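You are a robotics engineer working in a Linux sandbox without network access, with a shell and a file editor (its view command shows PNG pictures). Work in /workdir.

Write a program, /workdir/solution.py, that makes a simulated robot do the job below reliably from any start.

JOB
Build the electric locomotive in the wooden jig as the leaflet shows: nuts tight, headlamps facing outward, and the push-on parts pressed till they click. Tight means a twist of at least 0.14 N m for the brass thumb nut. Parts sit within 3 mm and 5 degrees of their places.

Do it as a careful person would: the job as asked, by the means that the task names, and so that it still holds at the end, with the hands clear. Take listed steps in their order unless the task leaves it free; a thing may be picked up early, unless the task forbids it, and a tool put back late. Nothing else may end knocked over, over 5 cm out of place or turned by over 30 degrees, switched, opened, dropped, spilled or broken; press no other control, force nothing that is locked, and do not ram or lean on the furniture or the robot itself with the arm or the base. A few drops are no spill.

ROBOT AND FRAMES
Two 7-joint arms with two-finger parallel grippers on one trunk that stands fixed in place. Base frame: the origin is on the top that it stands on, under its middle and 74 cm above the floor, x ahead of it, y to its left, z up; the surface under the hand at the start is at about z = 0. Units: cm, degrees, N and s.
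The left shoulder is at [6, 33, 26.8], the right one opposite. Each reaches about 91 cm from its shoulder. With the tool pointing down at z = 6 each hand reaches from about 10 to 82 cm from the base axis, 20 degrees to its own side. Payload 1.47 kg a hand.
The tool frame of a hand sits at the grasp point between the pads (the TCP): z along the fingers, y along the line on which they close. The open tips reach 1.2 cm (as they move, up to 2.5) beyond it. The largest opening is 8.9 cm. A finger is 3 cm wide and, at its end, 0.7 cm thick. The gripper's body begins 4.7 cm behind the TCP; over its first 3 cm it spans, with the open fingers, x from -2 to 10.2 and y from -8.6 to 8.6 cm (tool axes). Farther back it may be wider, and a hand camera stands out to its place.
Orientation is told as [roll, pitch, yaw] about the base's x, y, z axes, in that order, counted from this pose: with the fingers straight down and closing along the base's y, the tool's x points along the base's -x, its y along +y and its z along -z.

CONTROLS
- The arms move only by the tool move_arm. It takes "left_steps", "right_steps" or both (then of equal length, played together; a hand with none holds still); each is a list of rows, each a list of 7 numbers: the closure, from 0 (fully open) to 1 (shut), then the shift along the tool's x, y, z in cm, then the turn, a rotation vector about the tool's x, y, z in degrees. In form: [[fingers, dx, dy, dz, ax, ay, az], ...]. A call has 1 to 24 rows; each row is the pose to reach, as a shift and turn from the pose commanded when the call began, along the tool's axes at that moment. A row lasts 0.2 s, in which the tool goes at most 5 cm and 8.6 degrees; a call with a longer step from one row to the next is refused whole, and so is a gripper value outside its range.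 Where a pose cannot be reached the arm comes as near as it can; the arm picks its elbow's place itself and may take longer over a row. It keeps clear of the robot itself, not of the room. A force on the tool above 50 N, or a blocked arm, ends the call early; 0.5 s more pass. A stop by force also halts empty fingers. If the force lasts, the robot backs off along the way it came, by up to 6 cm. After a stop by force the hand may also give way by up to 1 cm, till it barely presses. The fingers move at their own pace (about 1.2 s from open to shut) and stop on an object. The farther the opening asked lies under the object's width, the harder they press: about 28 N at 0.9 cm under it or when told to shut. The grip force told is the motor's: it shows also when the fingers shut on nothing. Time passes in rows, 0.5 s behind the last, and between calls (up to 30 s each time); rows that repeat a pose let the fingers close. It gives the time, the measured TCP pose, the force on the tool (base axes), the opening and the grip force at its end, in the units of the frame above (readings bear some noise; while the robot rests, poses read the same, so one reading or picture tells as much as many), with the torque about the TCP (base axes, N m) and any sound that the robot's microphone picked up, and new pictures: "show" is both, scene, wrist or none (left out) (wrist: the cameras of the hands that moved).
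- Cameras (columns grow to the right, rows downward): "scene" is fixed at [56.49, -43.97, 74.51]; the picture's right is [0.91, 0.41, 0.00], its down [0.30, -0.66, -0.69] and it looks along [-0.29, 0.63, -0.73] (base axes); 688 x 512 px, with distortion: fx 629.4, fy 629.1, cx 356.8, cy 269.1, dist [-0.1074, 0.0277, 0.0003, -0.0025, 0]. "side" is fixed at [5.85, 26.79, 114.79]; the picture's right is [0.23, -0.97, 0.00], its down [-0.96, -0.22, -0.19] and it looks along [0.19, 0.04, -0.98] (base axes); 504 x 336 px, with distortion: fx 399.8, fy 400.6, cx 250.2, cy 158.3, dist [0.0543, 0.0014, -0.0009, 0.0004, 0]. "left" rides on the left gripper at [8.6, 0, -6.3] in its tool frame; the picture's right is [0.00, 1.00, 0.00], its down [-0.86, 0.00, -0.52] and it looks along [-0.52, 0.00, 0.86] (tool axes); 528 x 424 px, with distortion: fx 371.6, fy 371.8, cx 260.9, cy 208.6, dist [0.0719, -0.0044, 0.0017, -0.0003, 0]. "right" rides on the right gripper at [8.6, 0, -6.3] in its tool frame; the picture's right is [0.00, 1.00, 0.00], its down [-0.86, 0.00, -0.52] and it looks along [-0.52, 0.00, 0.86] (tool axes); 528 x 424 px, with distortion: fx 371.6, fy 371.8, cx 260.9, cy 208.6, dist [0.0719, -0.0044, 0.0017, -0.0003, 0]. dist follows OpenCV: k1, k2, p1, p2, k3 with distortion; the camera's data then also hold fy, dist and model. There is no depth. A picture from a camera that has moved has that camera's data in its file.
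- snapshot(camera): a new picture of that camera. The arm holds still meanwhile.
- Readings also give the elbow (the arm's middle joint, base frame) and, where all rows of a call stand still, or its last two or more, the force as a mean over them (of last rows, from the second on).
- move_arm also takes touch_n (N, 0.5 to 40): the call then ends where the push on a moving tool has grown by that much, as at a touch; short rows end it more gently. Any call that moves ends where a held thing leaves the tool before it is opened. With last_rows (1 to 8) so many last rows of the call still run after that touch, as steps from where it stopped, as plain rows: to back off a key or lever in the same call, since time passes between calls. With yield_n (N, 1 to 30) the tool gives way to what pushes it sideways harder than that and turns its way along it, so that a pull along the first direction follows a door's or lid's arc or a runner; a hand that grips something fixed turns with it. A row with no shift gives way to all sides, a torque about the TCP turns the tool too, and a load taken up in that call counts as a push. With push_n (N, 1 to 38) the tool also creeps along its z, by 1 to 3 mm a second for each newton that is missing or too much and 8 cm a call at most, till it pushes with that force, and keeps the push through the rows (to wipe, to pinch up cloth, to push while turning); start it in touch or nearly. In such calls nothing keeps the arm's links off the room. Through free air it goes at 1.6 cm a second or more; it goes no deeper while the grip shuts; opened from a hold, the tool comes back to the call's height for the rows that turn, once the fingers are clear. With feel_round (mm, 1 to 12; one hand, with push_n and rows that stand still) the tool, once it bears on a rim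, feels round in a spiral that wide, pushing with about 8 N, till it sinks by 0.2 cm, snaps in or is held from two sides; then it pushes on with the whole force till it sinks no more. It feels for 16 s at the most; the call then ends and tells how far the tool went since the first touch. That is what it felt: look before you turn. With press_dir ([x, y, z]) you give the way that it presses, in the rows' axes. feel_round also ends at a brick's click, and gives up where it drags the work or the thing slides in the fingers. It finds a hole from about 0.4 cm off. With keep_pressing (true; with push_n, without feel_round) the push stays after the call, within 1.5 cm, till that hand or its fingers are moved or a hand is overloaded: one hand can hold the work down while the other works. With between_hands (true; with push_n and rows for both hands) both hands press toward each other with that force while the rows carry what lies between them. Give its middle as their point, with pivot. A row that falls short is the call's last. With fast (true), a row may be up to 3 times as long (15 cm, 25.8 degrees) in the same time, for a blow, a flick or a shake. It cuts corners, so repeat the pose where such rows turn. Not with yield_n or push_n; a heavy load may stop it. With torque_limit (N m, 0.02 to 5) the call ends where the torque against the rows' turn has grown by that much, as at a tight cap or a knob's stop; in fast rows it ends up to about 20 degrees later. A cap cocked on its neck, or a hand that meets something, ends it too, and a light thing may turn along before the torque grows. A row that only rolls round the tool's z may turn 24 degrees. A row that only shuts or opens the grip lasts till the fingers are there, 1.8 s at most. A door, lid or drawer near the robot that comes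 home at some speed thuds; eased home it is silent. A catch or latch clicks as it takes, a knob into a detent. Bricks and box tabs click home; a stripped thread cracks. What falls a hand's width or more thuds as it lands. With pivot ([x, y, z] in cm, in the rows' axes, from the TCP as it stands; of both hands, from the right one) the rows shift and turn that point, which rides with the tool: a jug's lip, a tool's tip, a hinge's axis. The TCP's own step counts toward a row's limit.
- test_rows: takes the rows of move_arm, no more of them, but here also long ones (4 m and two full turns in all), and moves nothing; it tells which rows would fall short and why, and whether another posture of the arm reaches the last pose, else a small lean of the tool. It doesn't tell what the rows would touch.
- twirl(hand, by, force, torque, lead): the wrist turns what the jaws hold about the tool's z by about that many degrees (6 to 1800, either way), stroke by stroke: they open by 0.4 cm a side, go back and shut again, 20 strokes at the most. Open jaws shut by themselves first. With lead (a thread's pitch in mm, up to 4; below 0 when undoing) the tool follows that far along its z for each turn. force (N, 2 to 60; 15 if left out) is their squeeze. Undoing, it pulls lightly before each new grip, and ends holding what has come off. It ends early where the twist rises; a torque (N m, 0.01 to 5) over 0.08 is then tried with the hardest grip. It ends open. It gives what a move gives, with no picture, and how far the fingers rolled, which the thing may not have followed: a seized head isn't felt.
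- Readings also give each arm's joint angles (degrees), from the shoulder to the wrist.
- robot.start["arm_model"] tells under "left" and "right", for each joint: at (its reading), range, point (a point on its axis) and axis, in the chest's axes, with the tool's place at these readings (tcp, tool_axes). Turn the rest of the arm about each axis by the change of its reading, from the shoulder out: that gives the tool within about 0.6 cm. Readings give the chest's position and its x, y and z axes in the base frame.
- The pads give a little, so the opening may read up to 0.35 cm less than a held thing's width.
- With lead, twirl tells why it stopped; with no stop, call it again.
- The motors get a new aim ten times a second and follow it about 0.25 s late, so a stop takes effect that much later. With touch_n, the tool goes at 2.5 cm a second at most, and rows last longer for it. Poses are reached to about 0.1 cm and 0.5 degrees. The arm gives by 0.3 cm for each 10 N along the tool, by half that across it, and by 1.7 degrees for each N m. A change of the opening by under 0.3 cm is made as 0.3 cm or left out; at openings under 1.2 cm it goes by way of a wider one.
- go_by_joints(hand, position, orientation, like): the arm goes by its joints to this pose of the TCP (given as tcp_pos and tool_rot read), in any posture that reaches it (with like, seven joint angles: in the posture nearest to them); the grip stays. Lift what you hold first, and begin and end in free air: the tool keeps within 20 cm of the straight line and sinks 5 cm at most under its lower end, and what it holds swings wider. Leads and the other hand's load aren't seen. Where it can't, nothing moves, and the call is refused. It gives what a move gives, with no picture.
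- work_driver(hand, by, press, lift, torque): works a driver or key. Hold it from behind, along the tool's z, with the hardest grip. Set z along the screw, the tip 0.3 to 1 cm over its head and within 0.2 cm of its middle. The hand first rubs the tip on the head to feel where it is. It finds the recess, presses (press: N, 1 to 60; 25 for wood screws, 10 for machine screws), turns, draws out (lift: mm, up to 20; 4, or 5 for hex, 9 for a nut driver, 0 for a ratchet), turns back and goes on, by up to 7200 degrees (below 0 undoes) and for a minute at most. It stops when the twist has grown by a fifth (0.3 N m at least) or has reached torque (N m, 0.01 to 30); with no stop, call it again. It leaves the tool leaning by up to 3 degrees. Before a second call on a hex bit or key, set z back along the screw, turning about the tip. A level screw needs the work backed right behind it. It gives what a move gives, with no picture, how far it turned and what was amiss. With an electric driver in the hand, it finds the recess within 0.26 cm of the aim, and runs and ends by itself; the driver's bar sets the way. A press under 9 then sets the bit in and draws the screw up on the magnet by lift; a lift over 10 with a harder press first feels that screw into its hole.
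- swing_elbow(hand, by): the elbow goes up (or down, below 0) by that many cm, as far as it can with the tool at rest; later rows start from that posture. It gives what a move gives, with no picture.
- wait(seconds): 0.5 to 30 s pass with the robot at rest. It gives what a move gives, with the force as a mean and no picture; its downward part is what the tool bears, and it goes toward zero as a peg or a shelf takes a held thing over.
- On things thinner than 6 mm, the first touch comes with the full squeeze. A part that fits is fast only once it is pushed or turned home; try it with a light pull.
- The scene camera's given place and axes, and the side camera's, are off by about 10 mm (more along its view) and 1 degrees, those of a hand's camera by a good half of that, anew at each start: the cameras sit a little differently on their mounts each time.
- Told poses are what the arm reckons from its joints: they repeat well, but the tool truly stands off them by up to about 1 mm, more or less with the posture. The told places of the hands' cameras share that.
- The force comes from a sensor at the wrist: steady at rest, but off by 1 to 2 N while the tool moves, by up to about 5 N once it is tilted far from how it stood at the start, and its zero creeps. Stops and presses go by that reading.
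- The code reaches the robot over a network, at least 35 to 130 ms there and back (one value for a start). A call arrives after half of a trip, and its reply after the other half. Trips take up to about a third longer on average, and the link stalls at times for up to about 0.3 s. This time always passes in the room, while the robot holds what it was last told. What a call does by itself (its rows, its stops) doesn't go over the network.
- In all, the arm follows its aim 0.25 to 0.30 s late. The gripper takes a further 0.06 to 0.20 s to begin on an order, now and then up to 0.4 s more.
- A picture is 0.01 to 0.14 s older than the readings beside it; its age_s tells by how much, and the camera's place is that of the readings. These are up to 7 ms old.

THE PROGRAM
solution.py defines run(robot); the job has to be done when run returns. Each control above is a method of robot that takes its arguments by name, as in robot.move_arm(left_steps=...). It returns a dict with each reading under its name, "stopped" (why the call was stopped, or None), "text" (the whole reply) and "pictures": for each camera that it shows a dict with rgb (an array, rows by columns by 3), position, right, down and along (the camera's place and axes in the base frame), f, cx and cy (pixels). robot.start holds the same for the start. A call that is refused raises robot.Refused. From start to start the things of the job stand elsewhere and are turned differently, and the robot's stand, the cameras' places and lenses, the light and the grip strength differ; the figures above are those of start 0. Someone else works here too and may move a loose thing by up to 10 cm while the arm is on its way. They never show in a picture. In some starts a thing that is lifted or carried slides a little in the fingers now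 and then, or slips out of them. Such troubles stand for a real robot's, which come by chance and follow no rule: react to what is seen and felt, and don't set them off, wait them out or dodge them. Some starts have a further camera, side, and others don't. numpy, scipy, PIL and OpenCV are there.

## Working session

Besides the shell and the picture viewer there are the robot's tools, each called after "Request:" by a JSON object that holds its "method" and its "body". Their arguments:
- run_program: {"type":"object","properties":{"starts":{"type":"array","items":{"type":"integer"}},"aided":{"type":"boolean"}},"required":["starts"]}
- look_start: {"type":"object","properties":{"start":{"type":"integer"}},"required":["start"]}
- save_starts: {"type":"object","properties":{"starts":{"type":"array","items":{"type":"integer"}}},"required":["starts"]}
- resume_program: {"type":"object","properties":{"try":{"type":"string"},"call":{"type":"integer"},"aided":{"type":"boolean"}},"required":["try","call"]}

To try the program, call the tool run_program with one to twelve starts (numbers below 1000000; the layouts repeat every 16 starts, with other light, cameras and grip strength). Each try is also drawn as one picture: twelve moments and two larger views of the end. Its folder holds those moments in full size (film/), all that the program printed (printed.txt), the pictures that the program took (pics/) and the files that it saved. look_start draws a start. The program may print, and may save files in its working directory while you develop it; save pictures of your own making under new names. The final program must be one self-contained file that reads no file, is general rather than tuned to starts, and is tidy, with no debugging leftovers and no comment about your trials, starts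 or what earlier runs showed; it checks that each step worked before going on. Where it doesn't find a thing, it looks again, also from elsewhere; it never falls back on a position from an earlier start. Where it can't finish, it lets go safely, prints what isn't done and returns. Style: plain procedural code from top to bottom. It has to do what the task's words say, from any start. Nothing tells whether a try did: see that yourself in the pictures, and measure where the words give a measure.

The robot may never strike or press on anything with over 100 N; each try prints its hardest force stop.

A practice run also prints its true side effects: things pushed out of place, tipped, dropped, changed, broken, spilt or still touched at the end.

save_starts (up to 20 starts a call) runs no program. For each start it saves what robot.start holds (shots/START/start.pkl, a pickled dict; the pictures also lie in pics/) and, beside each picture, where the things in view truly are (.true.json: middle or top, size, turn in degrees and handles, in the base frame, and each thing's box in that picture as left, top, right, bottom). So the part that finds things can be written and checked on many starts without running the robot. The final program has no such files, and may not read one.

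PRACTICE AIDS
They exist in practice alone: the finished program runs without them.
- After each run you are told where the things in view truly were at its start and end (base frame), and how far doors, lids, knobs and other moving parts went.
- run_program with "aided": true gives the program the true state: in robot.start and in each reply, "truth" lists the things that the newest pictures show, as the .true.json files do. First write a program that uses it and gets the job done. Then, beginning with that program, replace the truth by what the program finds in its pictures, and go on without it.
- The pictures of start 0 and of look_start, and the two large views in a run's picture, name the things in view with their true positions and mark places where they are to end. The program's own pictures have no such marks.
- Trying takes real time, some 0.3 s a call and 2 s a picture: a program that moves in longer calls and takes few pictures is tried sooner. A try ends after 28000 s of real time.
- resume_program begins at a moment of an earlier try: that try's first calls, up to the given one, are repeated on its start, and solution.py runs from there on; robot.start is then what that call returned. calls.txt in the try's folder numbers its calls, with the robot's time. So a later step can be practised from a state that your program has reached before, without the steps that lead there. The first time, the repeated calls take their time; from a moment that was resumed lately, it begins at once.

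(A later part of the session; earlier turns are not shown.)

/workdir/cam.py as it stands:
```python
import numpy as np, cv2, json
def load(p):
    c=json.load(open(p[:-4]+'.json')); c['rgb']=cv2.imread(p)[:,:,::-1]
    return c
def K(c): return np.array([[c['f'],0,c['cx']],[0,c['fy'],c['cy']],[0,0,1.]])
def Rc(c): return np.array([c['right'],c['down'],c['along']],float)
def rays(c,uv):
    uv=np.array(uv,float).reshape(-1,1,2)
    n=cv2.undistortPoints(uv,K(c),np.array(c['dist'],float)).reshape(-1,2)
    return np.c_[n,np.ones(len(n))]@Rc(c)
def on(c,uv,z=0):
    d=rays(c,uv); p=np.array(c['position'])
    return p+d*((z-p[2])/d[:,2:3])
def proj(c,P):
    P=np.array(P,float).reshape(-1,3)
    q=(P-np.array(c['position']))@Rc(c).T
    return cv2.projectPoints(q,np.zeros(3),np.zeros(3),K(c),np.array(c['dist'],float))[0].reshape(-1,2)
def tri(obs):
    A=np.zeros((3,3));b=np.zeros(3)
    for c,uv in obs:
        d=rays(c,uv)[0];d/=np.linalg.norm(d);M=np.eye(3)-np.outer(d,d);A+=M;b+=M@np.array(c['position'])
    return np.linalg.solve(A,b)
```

View /workdir/v/p_a.png

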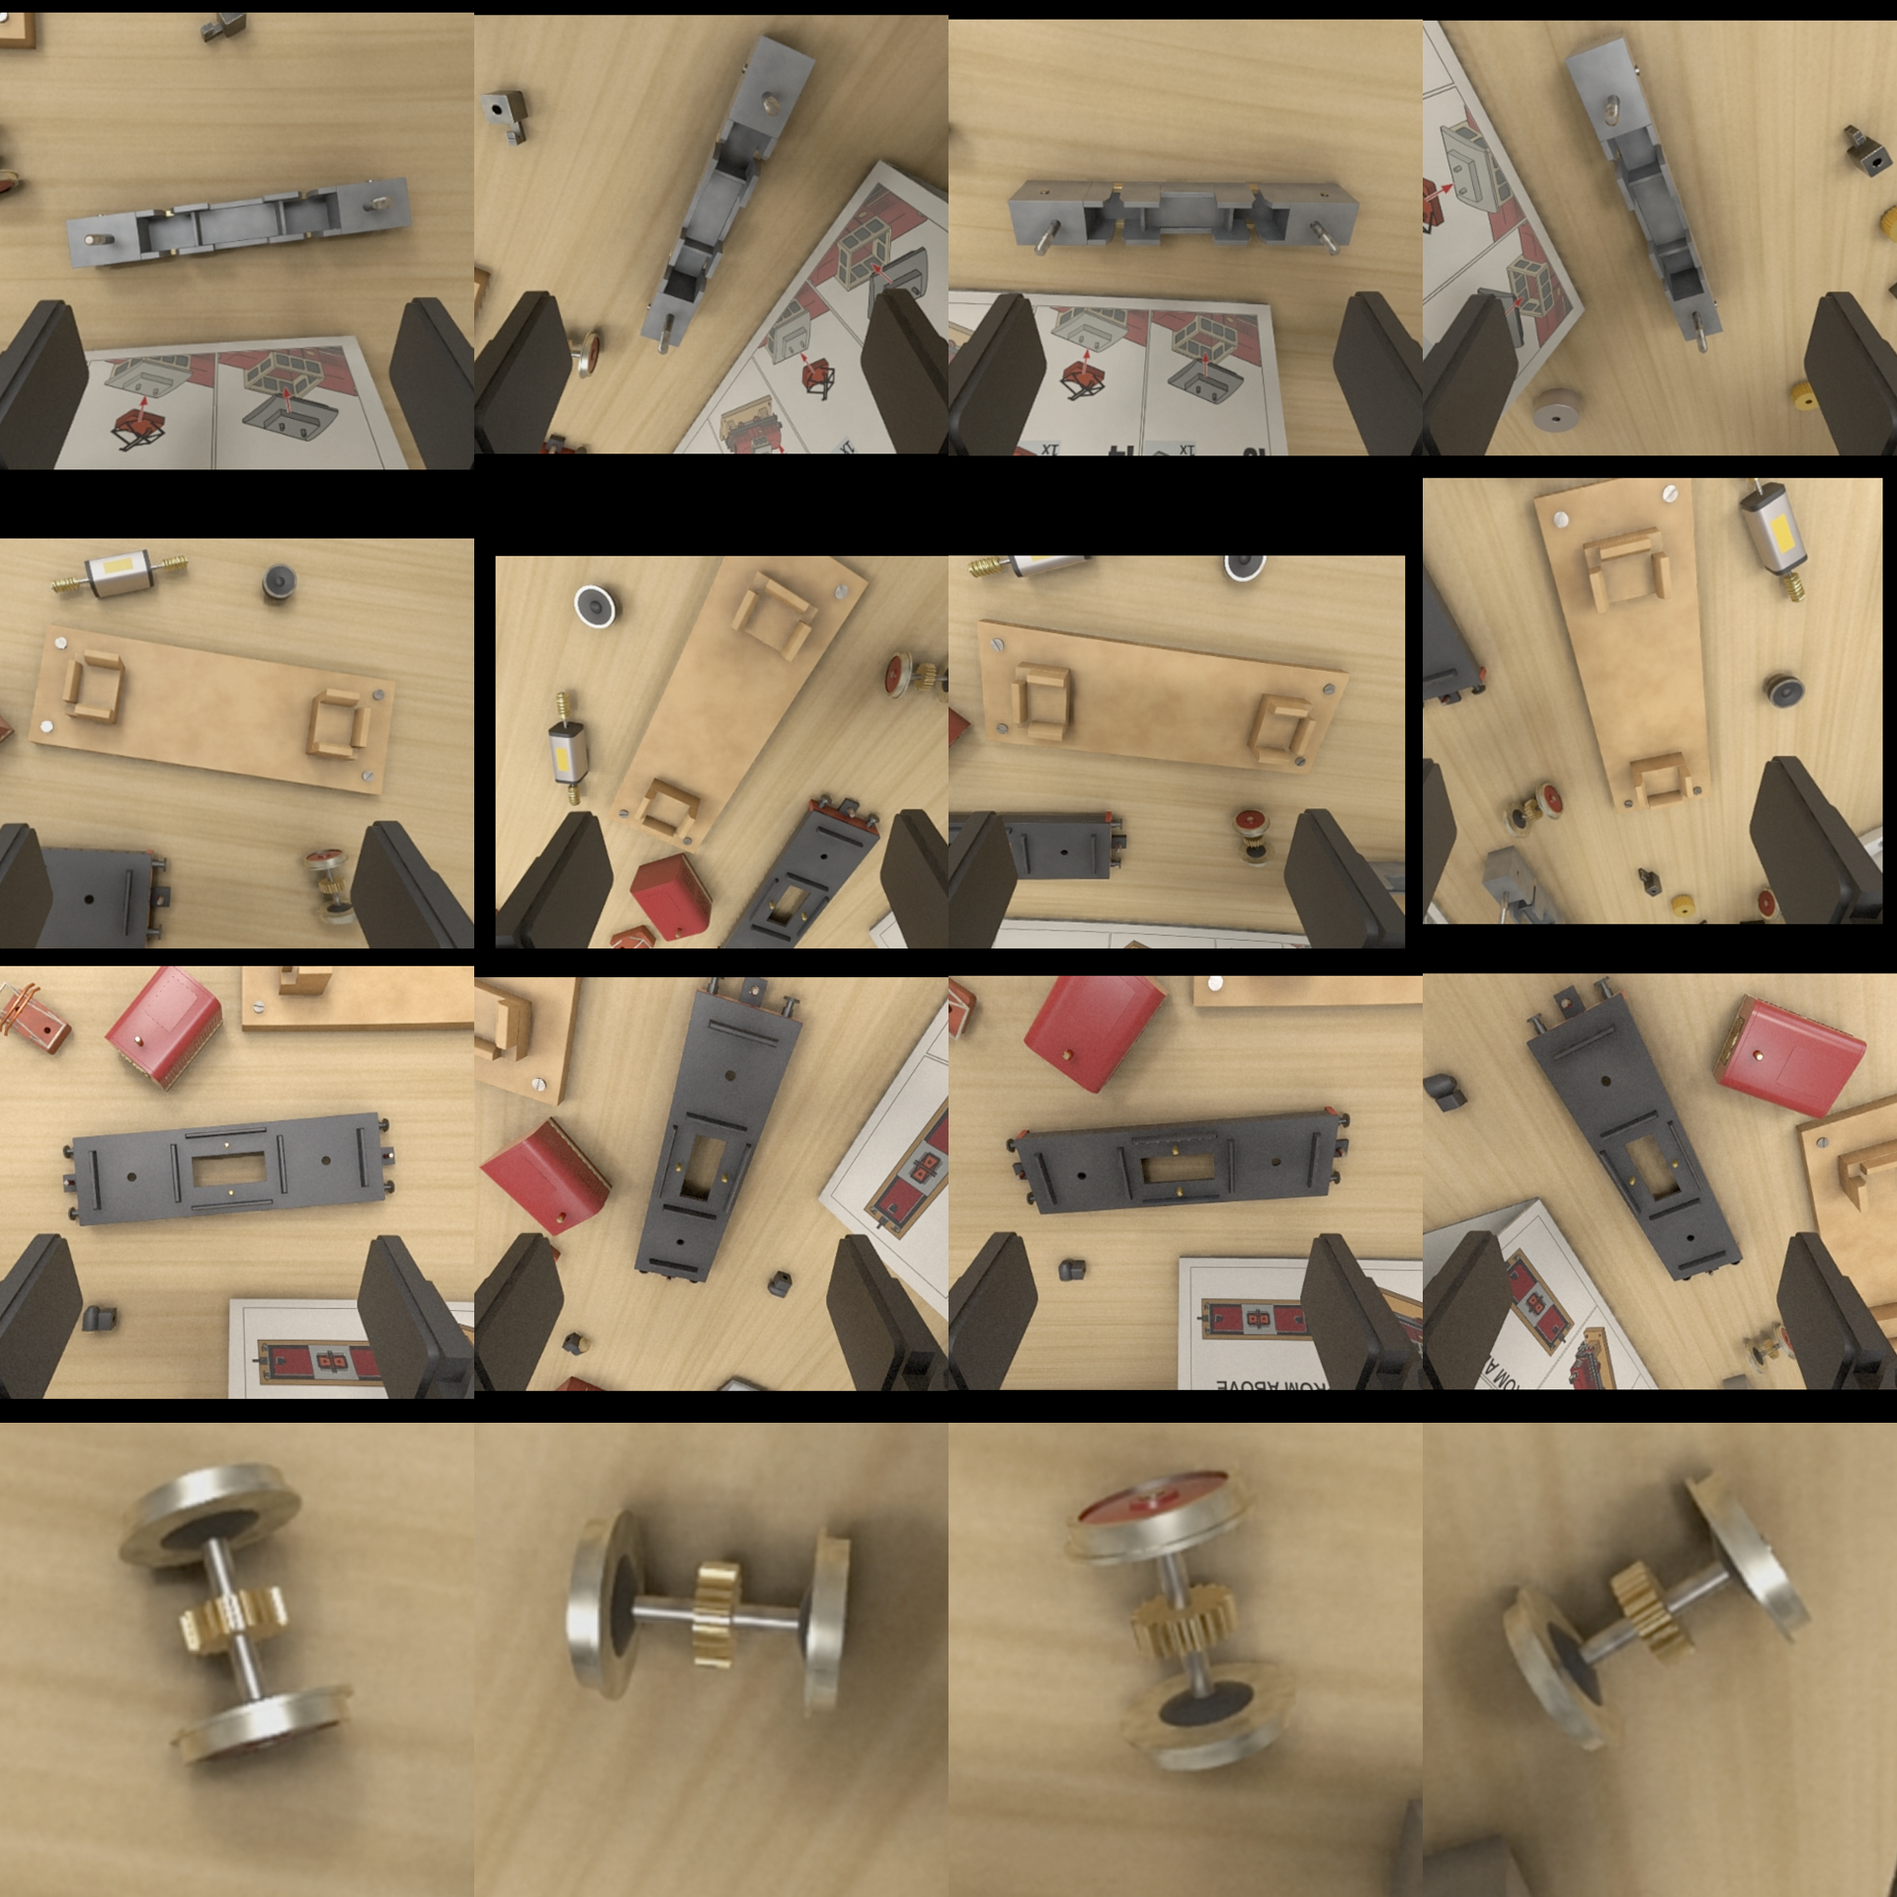

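View /workdir/v/p_b.png

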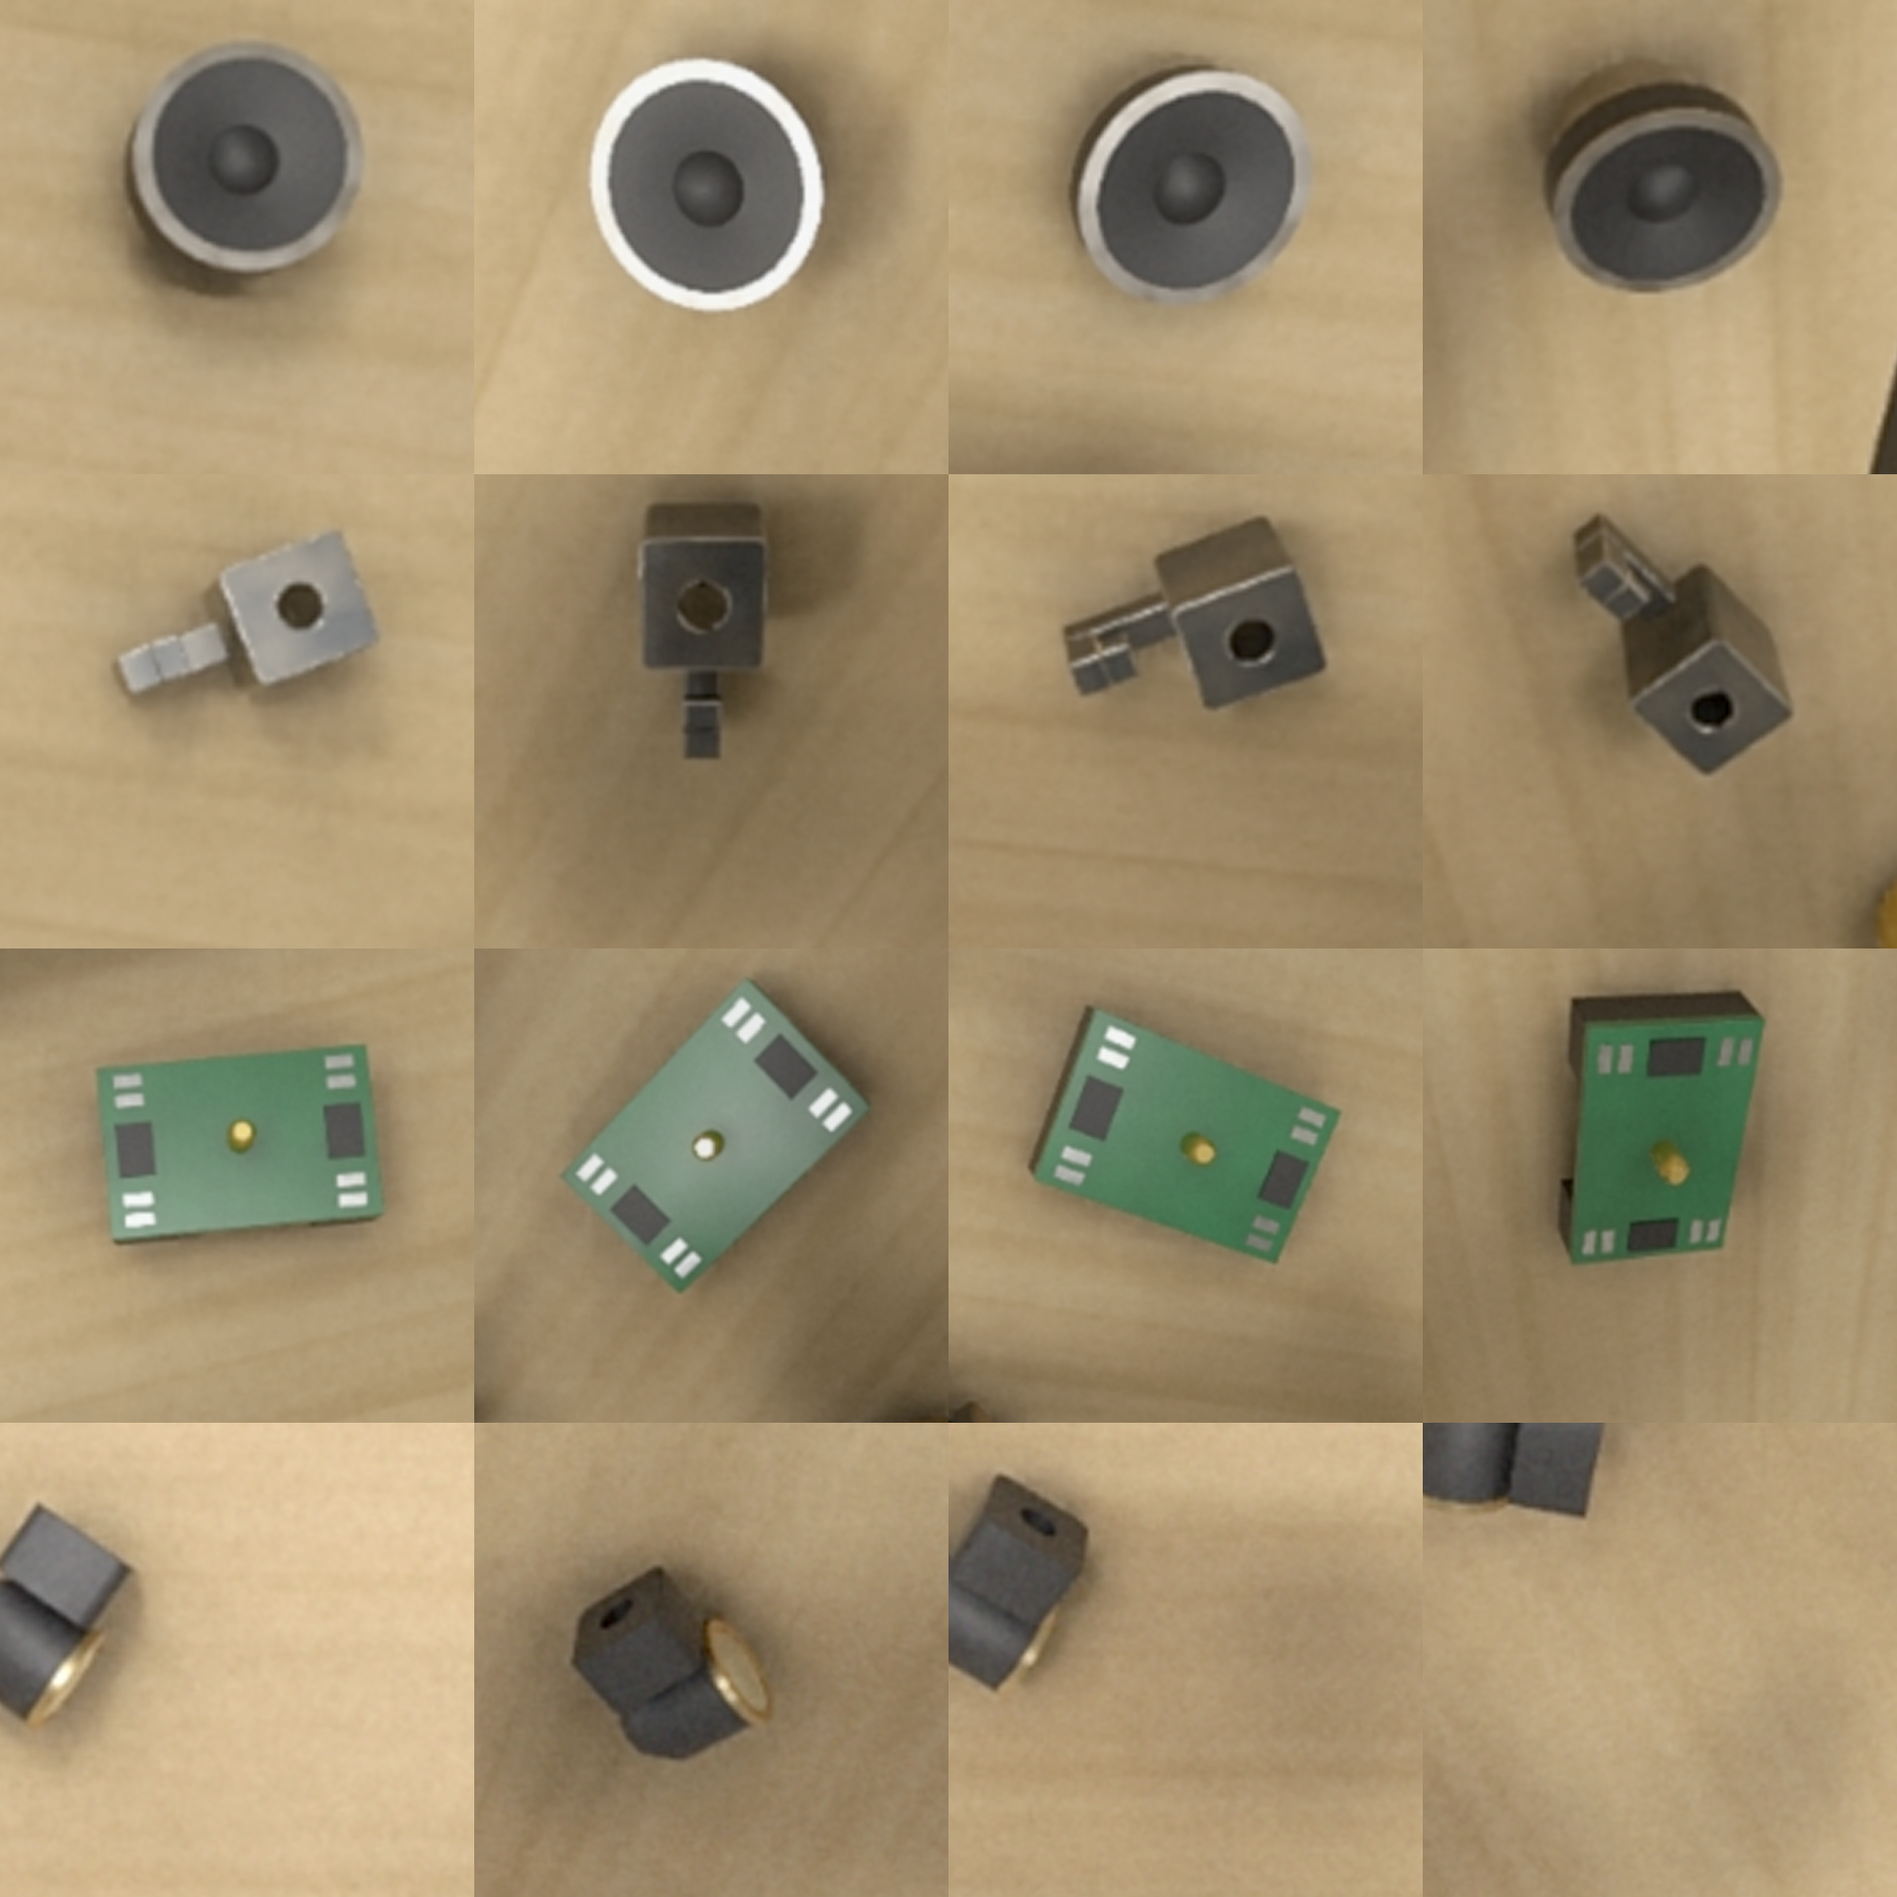

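View /workdir/v/p_c.png

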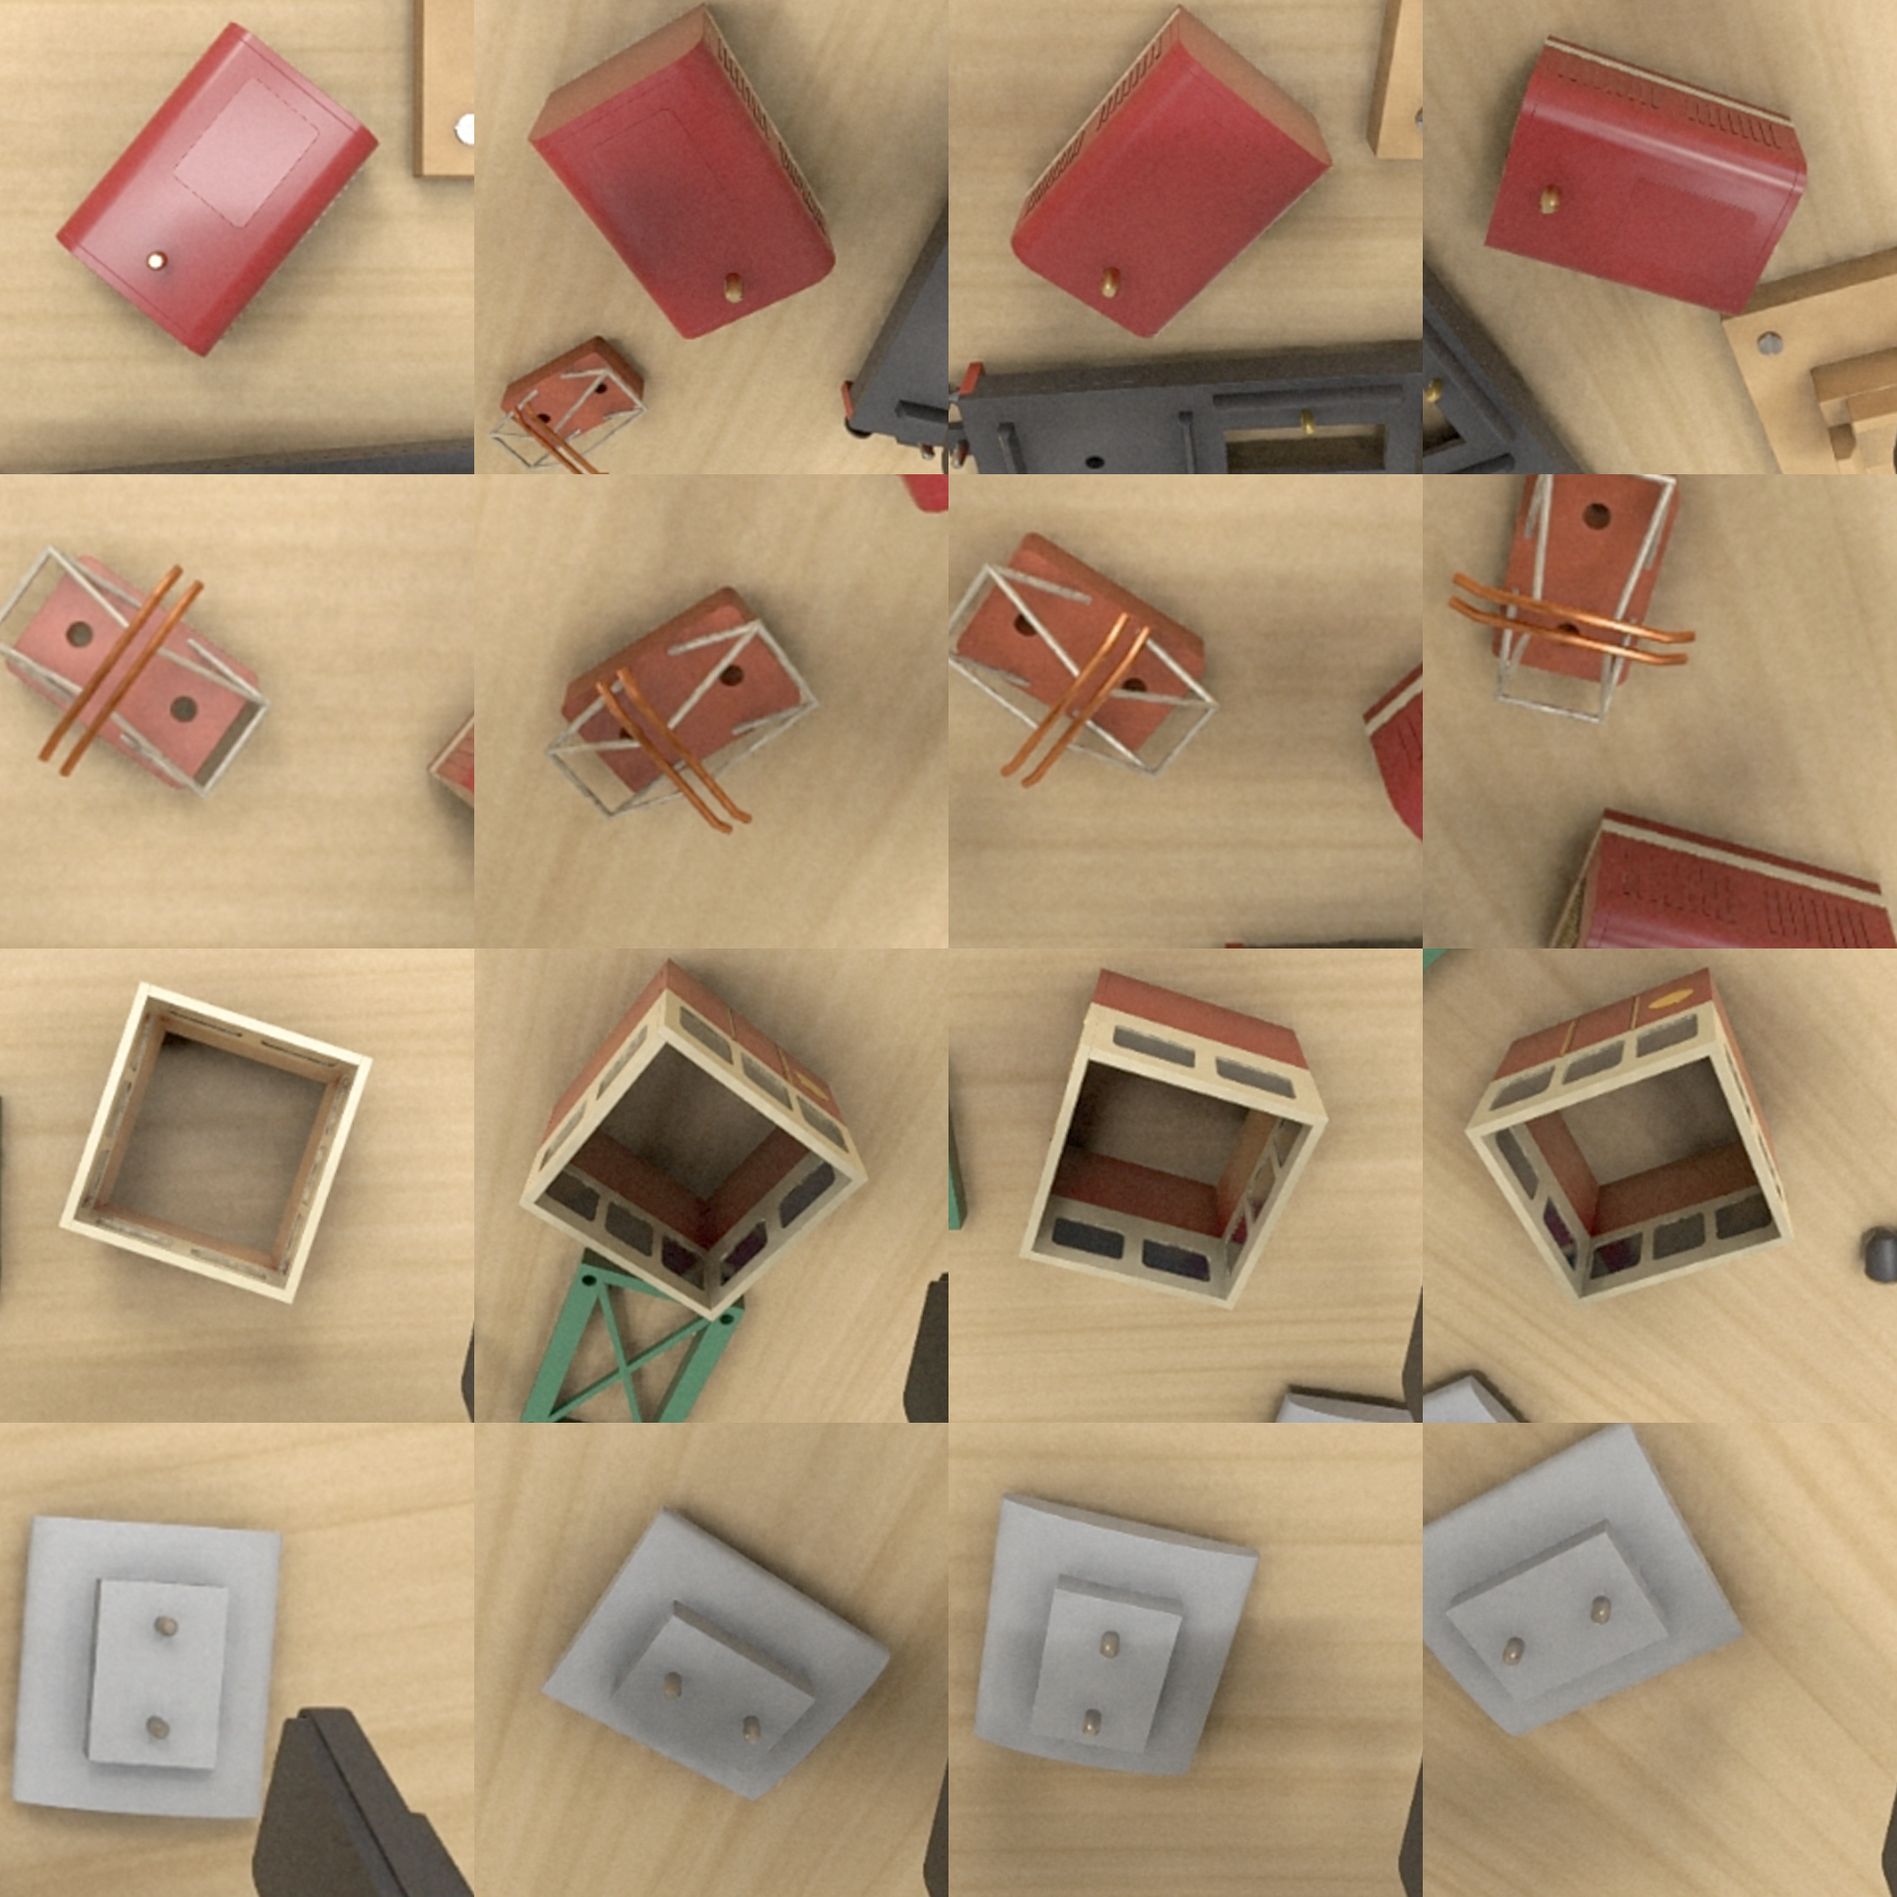

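```bash
cd /workdir
mkdir -p src; cat > src/k0.py <<'E'
import numpy as np, cv2, pickle, time
from scipy.spatial.transform import Rotation
DOWN=np.diag([-1.,1,-1])
S={}
def pose(p=(0,0,0),R=None):
    T=np.eye(4); T[:3,3]=p
    if R is not None: T[:3,:3]=R
    return T
def turn(v): return Rotation.from_rotvec(v,degrees=True).as_matrix()
def tool(p,yaw,tilt=0): return pose(p,turn([0,0,yaw])@turn([0,tilt,0])@DOWN)
def chain(hand,q):
    m=S['model'][hand]; q=np.atleast_2d(q); n=len(q)
    a=np.radians(q-m['at']); T=np.tile(pose(S['chest']),(n,1,1)); out=[]
    for j in range(7):
        w=np.array(m['axis'][j]); w=w/np.linalg.norm(w); K=np.cross(np.eye(3),w); c=np.array(m['point'][j])
        E=np.tile(np.eye(4),(n,1,1))
        E[:,:3,:3]+=np.sin(a[:,j,None,None])*K+(1-np.cos(a[:,j,None,None]))*(K@K)
        E[:,:3,3]=c-E[:,:3,:3]@c
        T=T@E; out.append(T)
    F=np.stack(out,1)
    P=np.einsum('njab,jb->nja',F[:,:,:3,:3],np.array(m['point']))+F[:,:,:3,3]
    A=np.einsum('njab,jb->nja',F[:,:,:3,:3],np.array(m['axis']))
    return T@pose(m['tcp'],np.array(m['tool_axes']).T),P,A
def ik(hand,T,seed=None):
    T=np.array(T).reshape(-1,4,4); n=len(T); s=1 if hand=='right' else -1
    m=S['model'][hand]; lo,hi=np.array(m['range']).T
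    if seed is None:
        w=T[:,:3,3]-T[:,:3,2]*25-np.array(m['point'][0]); th=np.degrees(np.arctan2(w[:,1],w[:,0]))
        yaw=np.degrees(np.arctan2(-T[:,0,1],T[:,1,1])); r=np.hypot(w[:,0],w[:,1])
        q=np.zeros((n,7)); q[:,0]=s*th; q[:,1]=np.interp(r,[20,45,70],[-50,0,55]); q[:,3]=np.interp(r,[20,45,70],[165,125,40]); q[:,5]=180-q[:,1]-q[:,3]
        q[:,6]=-s*((yaw-th)%360-180)
    else: q=np.array(np.broadcast_to(seed,(n,7)),float)
    for it in range(25):
        F,P,A=chain(hand,q)
        e=np.c_[T[:,:3,3]-F[:,:3,3],30*Rotation.from_matrix(T[:,:3,:3]@F[:,:3,:3].transpose(0,2,1)).as_rotvec()]
        J=np.concatenate([np.cross(A,F[:,None,:3,3]-P),30*A],2).transpose(0,2,1)
        over=np.radians(q-np.clip(q,lo+20,hi-20)); W=np.where(over!=0,.3,0.); W[:,2]+=.02; b=W*over; b[:,2]+=.02*np.radians(q[:,2])
        H=J.transpose(0,2,1)@J+(W+.05)[:,:,None]*np.eye(7)
        d=np.degrees(np.linalg.solve(H,((e[:,None]@J)[:,0]-b)[...,None])[...,0])
        d*=np.minimum(1,20/(np.abs(d).max(1,keepdims=True)+1e-9)); q=np.clip(q+d,lo+3,hi-3)
    return q,np.linalg.norm(e,axis=1)
def init(robot):
    S.update(robot=robot,last=robot.start,model=robot.start['arm_model'],chest=np.array(robot.start['chest position']),grip={h:0. if robot.start[h+'_opening']>8.5 else 1. for h in('left','right')},log=[])
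def call(name,**kw):
    t=time.time(); r=getattr(S['robot'],name)(**kw)
    if 'left_tcp_pos' in r: S['last']=r
    with open('log.txt','a') as f: f.write(f"== {name} {time.time()-t:.2f}s {({k:v for k,v in kw.items() if 'steps' not in k})}\n{r['text']}\n")
    return r
def now(h):
    r=S['last']; return pose(r[h+'_tcp_pos'],Rotation.from_euler('xyz',r[h+'_tool_rot'],degrees=True).as_matrix()@DOWN)
def jump(h,T):
    q,e=ik(h,T)
    if e[0]>.3: print('no ik',h,T[:3,3],e); return
    return call('go_by_joints',hand=h,position=T[:3,3].tolist(),orientation=Rotation.from_matrix(T[:3,:3]@DOWN).as_euler('xyz',degrees=True).tolist(),like=q[0].tolist())
def line(h,T,step=4.5,hold=0,**kw):
    D=np.linalg.inv(now(h))@T; d=D[:3,3]; w=Rotation.from_matrix(D[:3,:3]).as_rotvec(degrees=True)
    n=int(max(1,np.ceil(np.linalg.norm(d)/step),np.ceil(np.linalg.norm(w)/8)))
    rows=[[S['grip'][h],*(d*k/n).tolist(),*(w*k/n).tolist()] for k in range(1,n+1)]
    return call('move_arm',**{h+'_steps':rows+rows[-1:]*hold},**kw)
CAMP=np.array([8.6,0,-6.3]); CAMA=np.array([-.5159,0,.8567])
def shot(h,name):
    r=call('snapshot',camera=h); S['log'].append((h,name,{k:v for k,v in {**S['last'],**r}.items() if k not in('truth','arm_model')})); return r
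def dump(): pickle.dump(S['log'],open('log.pkl','wb'))
def cam_at(c,yaw,tilt):
    T=tool(c,yaw,tilt); T[:3,3]-=T[:3,:3]@CAMP; return T
E
cat src/k0.py > solution.py; cat >> solution.py <<'E'
def run(robot):
    init(robot)
    import os; print(os.getcwd(),os.cpu_count(),time.time())
    for h,s in (('left',1),('right',-1)):
        T=now(h); T[2,3]=36; line(h,T)
    for h,s in (('left',1),('right',-1)):
        r=jump(h,tool([40,33*s,36],25*s)); print(h,r['time_s'],r[h+'_joint angles'],ik(h,now(h))[0].round(1))
    for h,s in (('left',1),('right',-1)):
        for c,yaw,tilt in (([28,33*s,44],25*s,0),([30,33*s,44],80*s,0),([30,14*s,44],20*s,0),([36,33*s,42],30*s,20),([40,8*s,42],20*s,20),([30,8*s,42],180,10),([32,33*s,42],180,10),([30,40*s,42],120*s,15)):
            r=jump(h,cam_at(c,yaw,tilt))
            if r: shot(h,'survey'); print(h,r['time_s'],r[h+'_tcp_pos'],r[h+'_tool_rot'],r[h+'_joint angles'],r['stopped'])
        jump(h,tool([40,33*s,36],25*s))
    dump(); print(time.time())
E
cat > t.py <<'E'
exec(open('src/k0.py').read())
s=pickle.load(open('shots/0/start.pkl','rb'));S.update(model=s['arm_model'],chest=np.array(s['chest position']))
for h,s in (('left',1),('right',-1)):
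  for c,yaw,tilt in (([28,33*s,44],25*s,0),([30,33*s,44],80*s,0),([30,14*s,44],20*s,0),([36,33*s,42],30*s,20),([40,8*s,42],20*s,20),([30,8*s,42],180,10),([32,33*s,42],180,10),([30,40*s,42],120*s,15)):
    t=time.time();q,e=ik(h,cam_at(c,yaw,tilt));F,P,A=chain(h,q);print(q.round(0),e.round(3),P[0,3].round(),P[0,5].round(),F[0,:3,3].round(),round(time.time()-t,3))
E
python3 t.py
```

```text
[[   7.  -34.   -9.  123.   -5.   91. -156.]] [0.] [-6. 35. 54.] [28. 37. 62.] [36. 37. 38.] 0.024
[[ -18.  -39.   -0.  126.   -0.   93. -118.]] [0.] [-8. 28. 53.] [24. 39. 62.] [31. 41. 38.] 0.024
[[  27.  -22.    0.  114.   -0.   88. -133.]] [0.] [ 0. 36. 56.] [31. 20. 62.] [38. 17. 38.] 0.026
[[  -2.   -9.   -8.  108.    6.  100. -159.]] [0.001] [ 7. 34. 57.] [41. 39. 59.] [41. 36. 33.] 0.025
[[  23.    8.    0.   90.   14.   97. -137.]] [0.] [15. 29. 55.] [47. 16. 58.] [46. 10. 33.] 0.022
[[ 63. -39.   0. 133.  -9.  81.  64.]] [0.] [-1. 46. 53.] [15. 15. 58.] [23.  8. 34.] 0.025
[[ -0. -68.  -0. 146.  -0.  92.  -0.]] [0.] [-19.  33.  43.] [13. 33. 57.] [25. 33. 34.] 0.022
[[ -46.  -44.   -0.  136.   14.   92. -106.]] [0.] [-6. 21. 51.] [18. 46. 58.] [27. 46. 34.] 0.025
[[   7.  -34.   -9.  123.   -5.   91. -156.]] [0.] [ -6. -35.  54.] [ 28. -37.  62.] [ 36. -37.  38.] 0.025
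[[ -18.  -39.   -0.  126.    0.   93. -118.]] [0.] [ -8. -28.  53.] [ 24. -39.  62.] [ 31. -41.  38.] 0.024
[[  27.  -22.    0.  114.    0.   88. -133.]] [0.] [  0. -36.  56.] [ 31. -20.  62.] [ 38. -17.  38.] 0.02
[[  -2.   -9.   -7.  108.    6.  100. -159.]] [0.001] [  7. -34.  57.] [ 41. -39.  59.] [ 41. -36.  33.] 0.025
[[  23.    8.    0.   90.   14.   97. -137.]] [0.] [ 15. -29.  55.] [ 47. -16.  58.] [ 46. -10.  33.] 0.022
[[ 63. -39.   0. 133.  -9.  81.  64.]] [0.] [ -1. -46.  53.] [ 15. -15.  58.] [23. -8. 34.] 0.024
[[  0. -68.   0. 146.   0.  92.   0.]] [0.] [-19. -33.  43.] [ 13. -33.  57.] [ 25. -33.  34.] 0.023
[[ -46.  -44.   -0.  136.   14.   92. -106.]] [0.] [ -6. -21.  51.] [ 18. -46.  58.] [ 27. -46.  34.] 0.026
```

```bash
cd /workdir; python3 -c "
from cam import *
k=504/768
d=load('shots/4/pics/000_side.png'); print(on(d,np.array([[760-688,70],[781-688,449]])*k))
d=load('shots/1/pics/000_side.png'); print(on(d,np.array([[1432-688,850-512],[1310-688,640-512]])*k))
d=load('shots/0/pics/000_right.png'); print(on(d,[[130,333],[255,333]]))
d=load('shots/0/pics/000_left.png'); print(on(d,[[524,50],[450,255]]))
"
```

```text
[[73.38236578 57.26693622  0.        ]
 [-5.00516009 57.0297373   0.        ]]
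[[62.27327453 61.21398766  0.        ]
 [12.46715775 60.74569976  0.        ]]
[[ 72.24764866 -12.13787583   0.        ]
 [ 72.51386399   5.36604786   0.        ]]
[[ 3.95558008 96.49801888  0.        ]
 [27.11038829 96.17679459  0.        ]]
```

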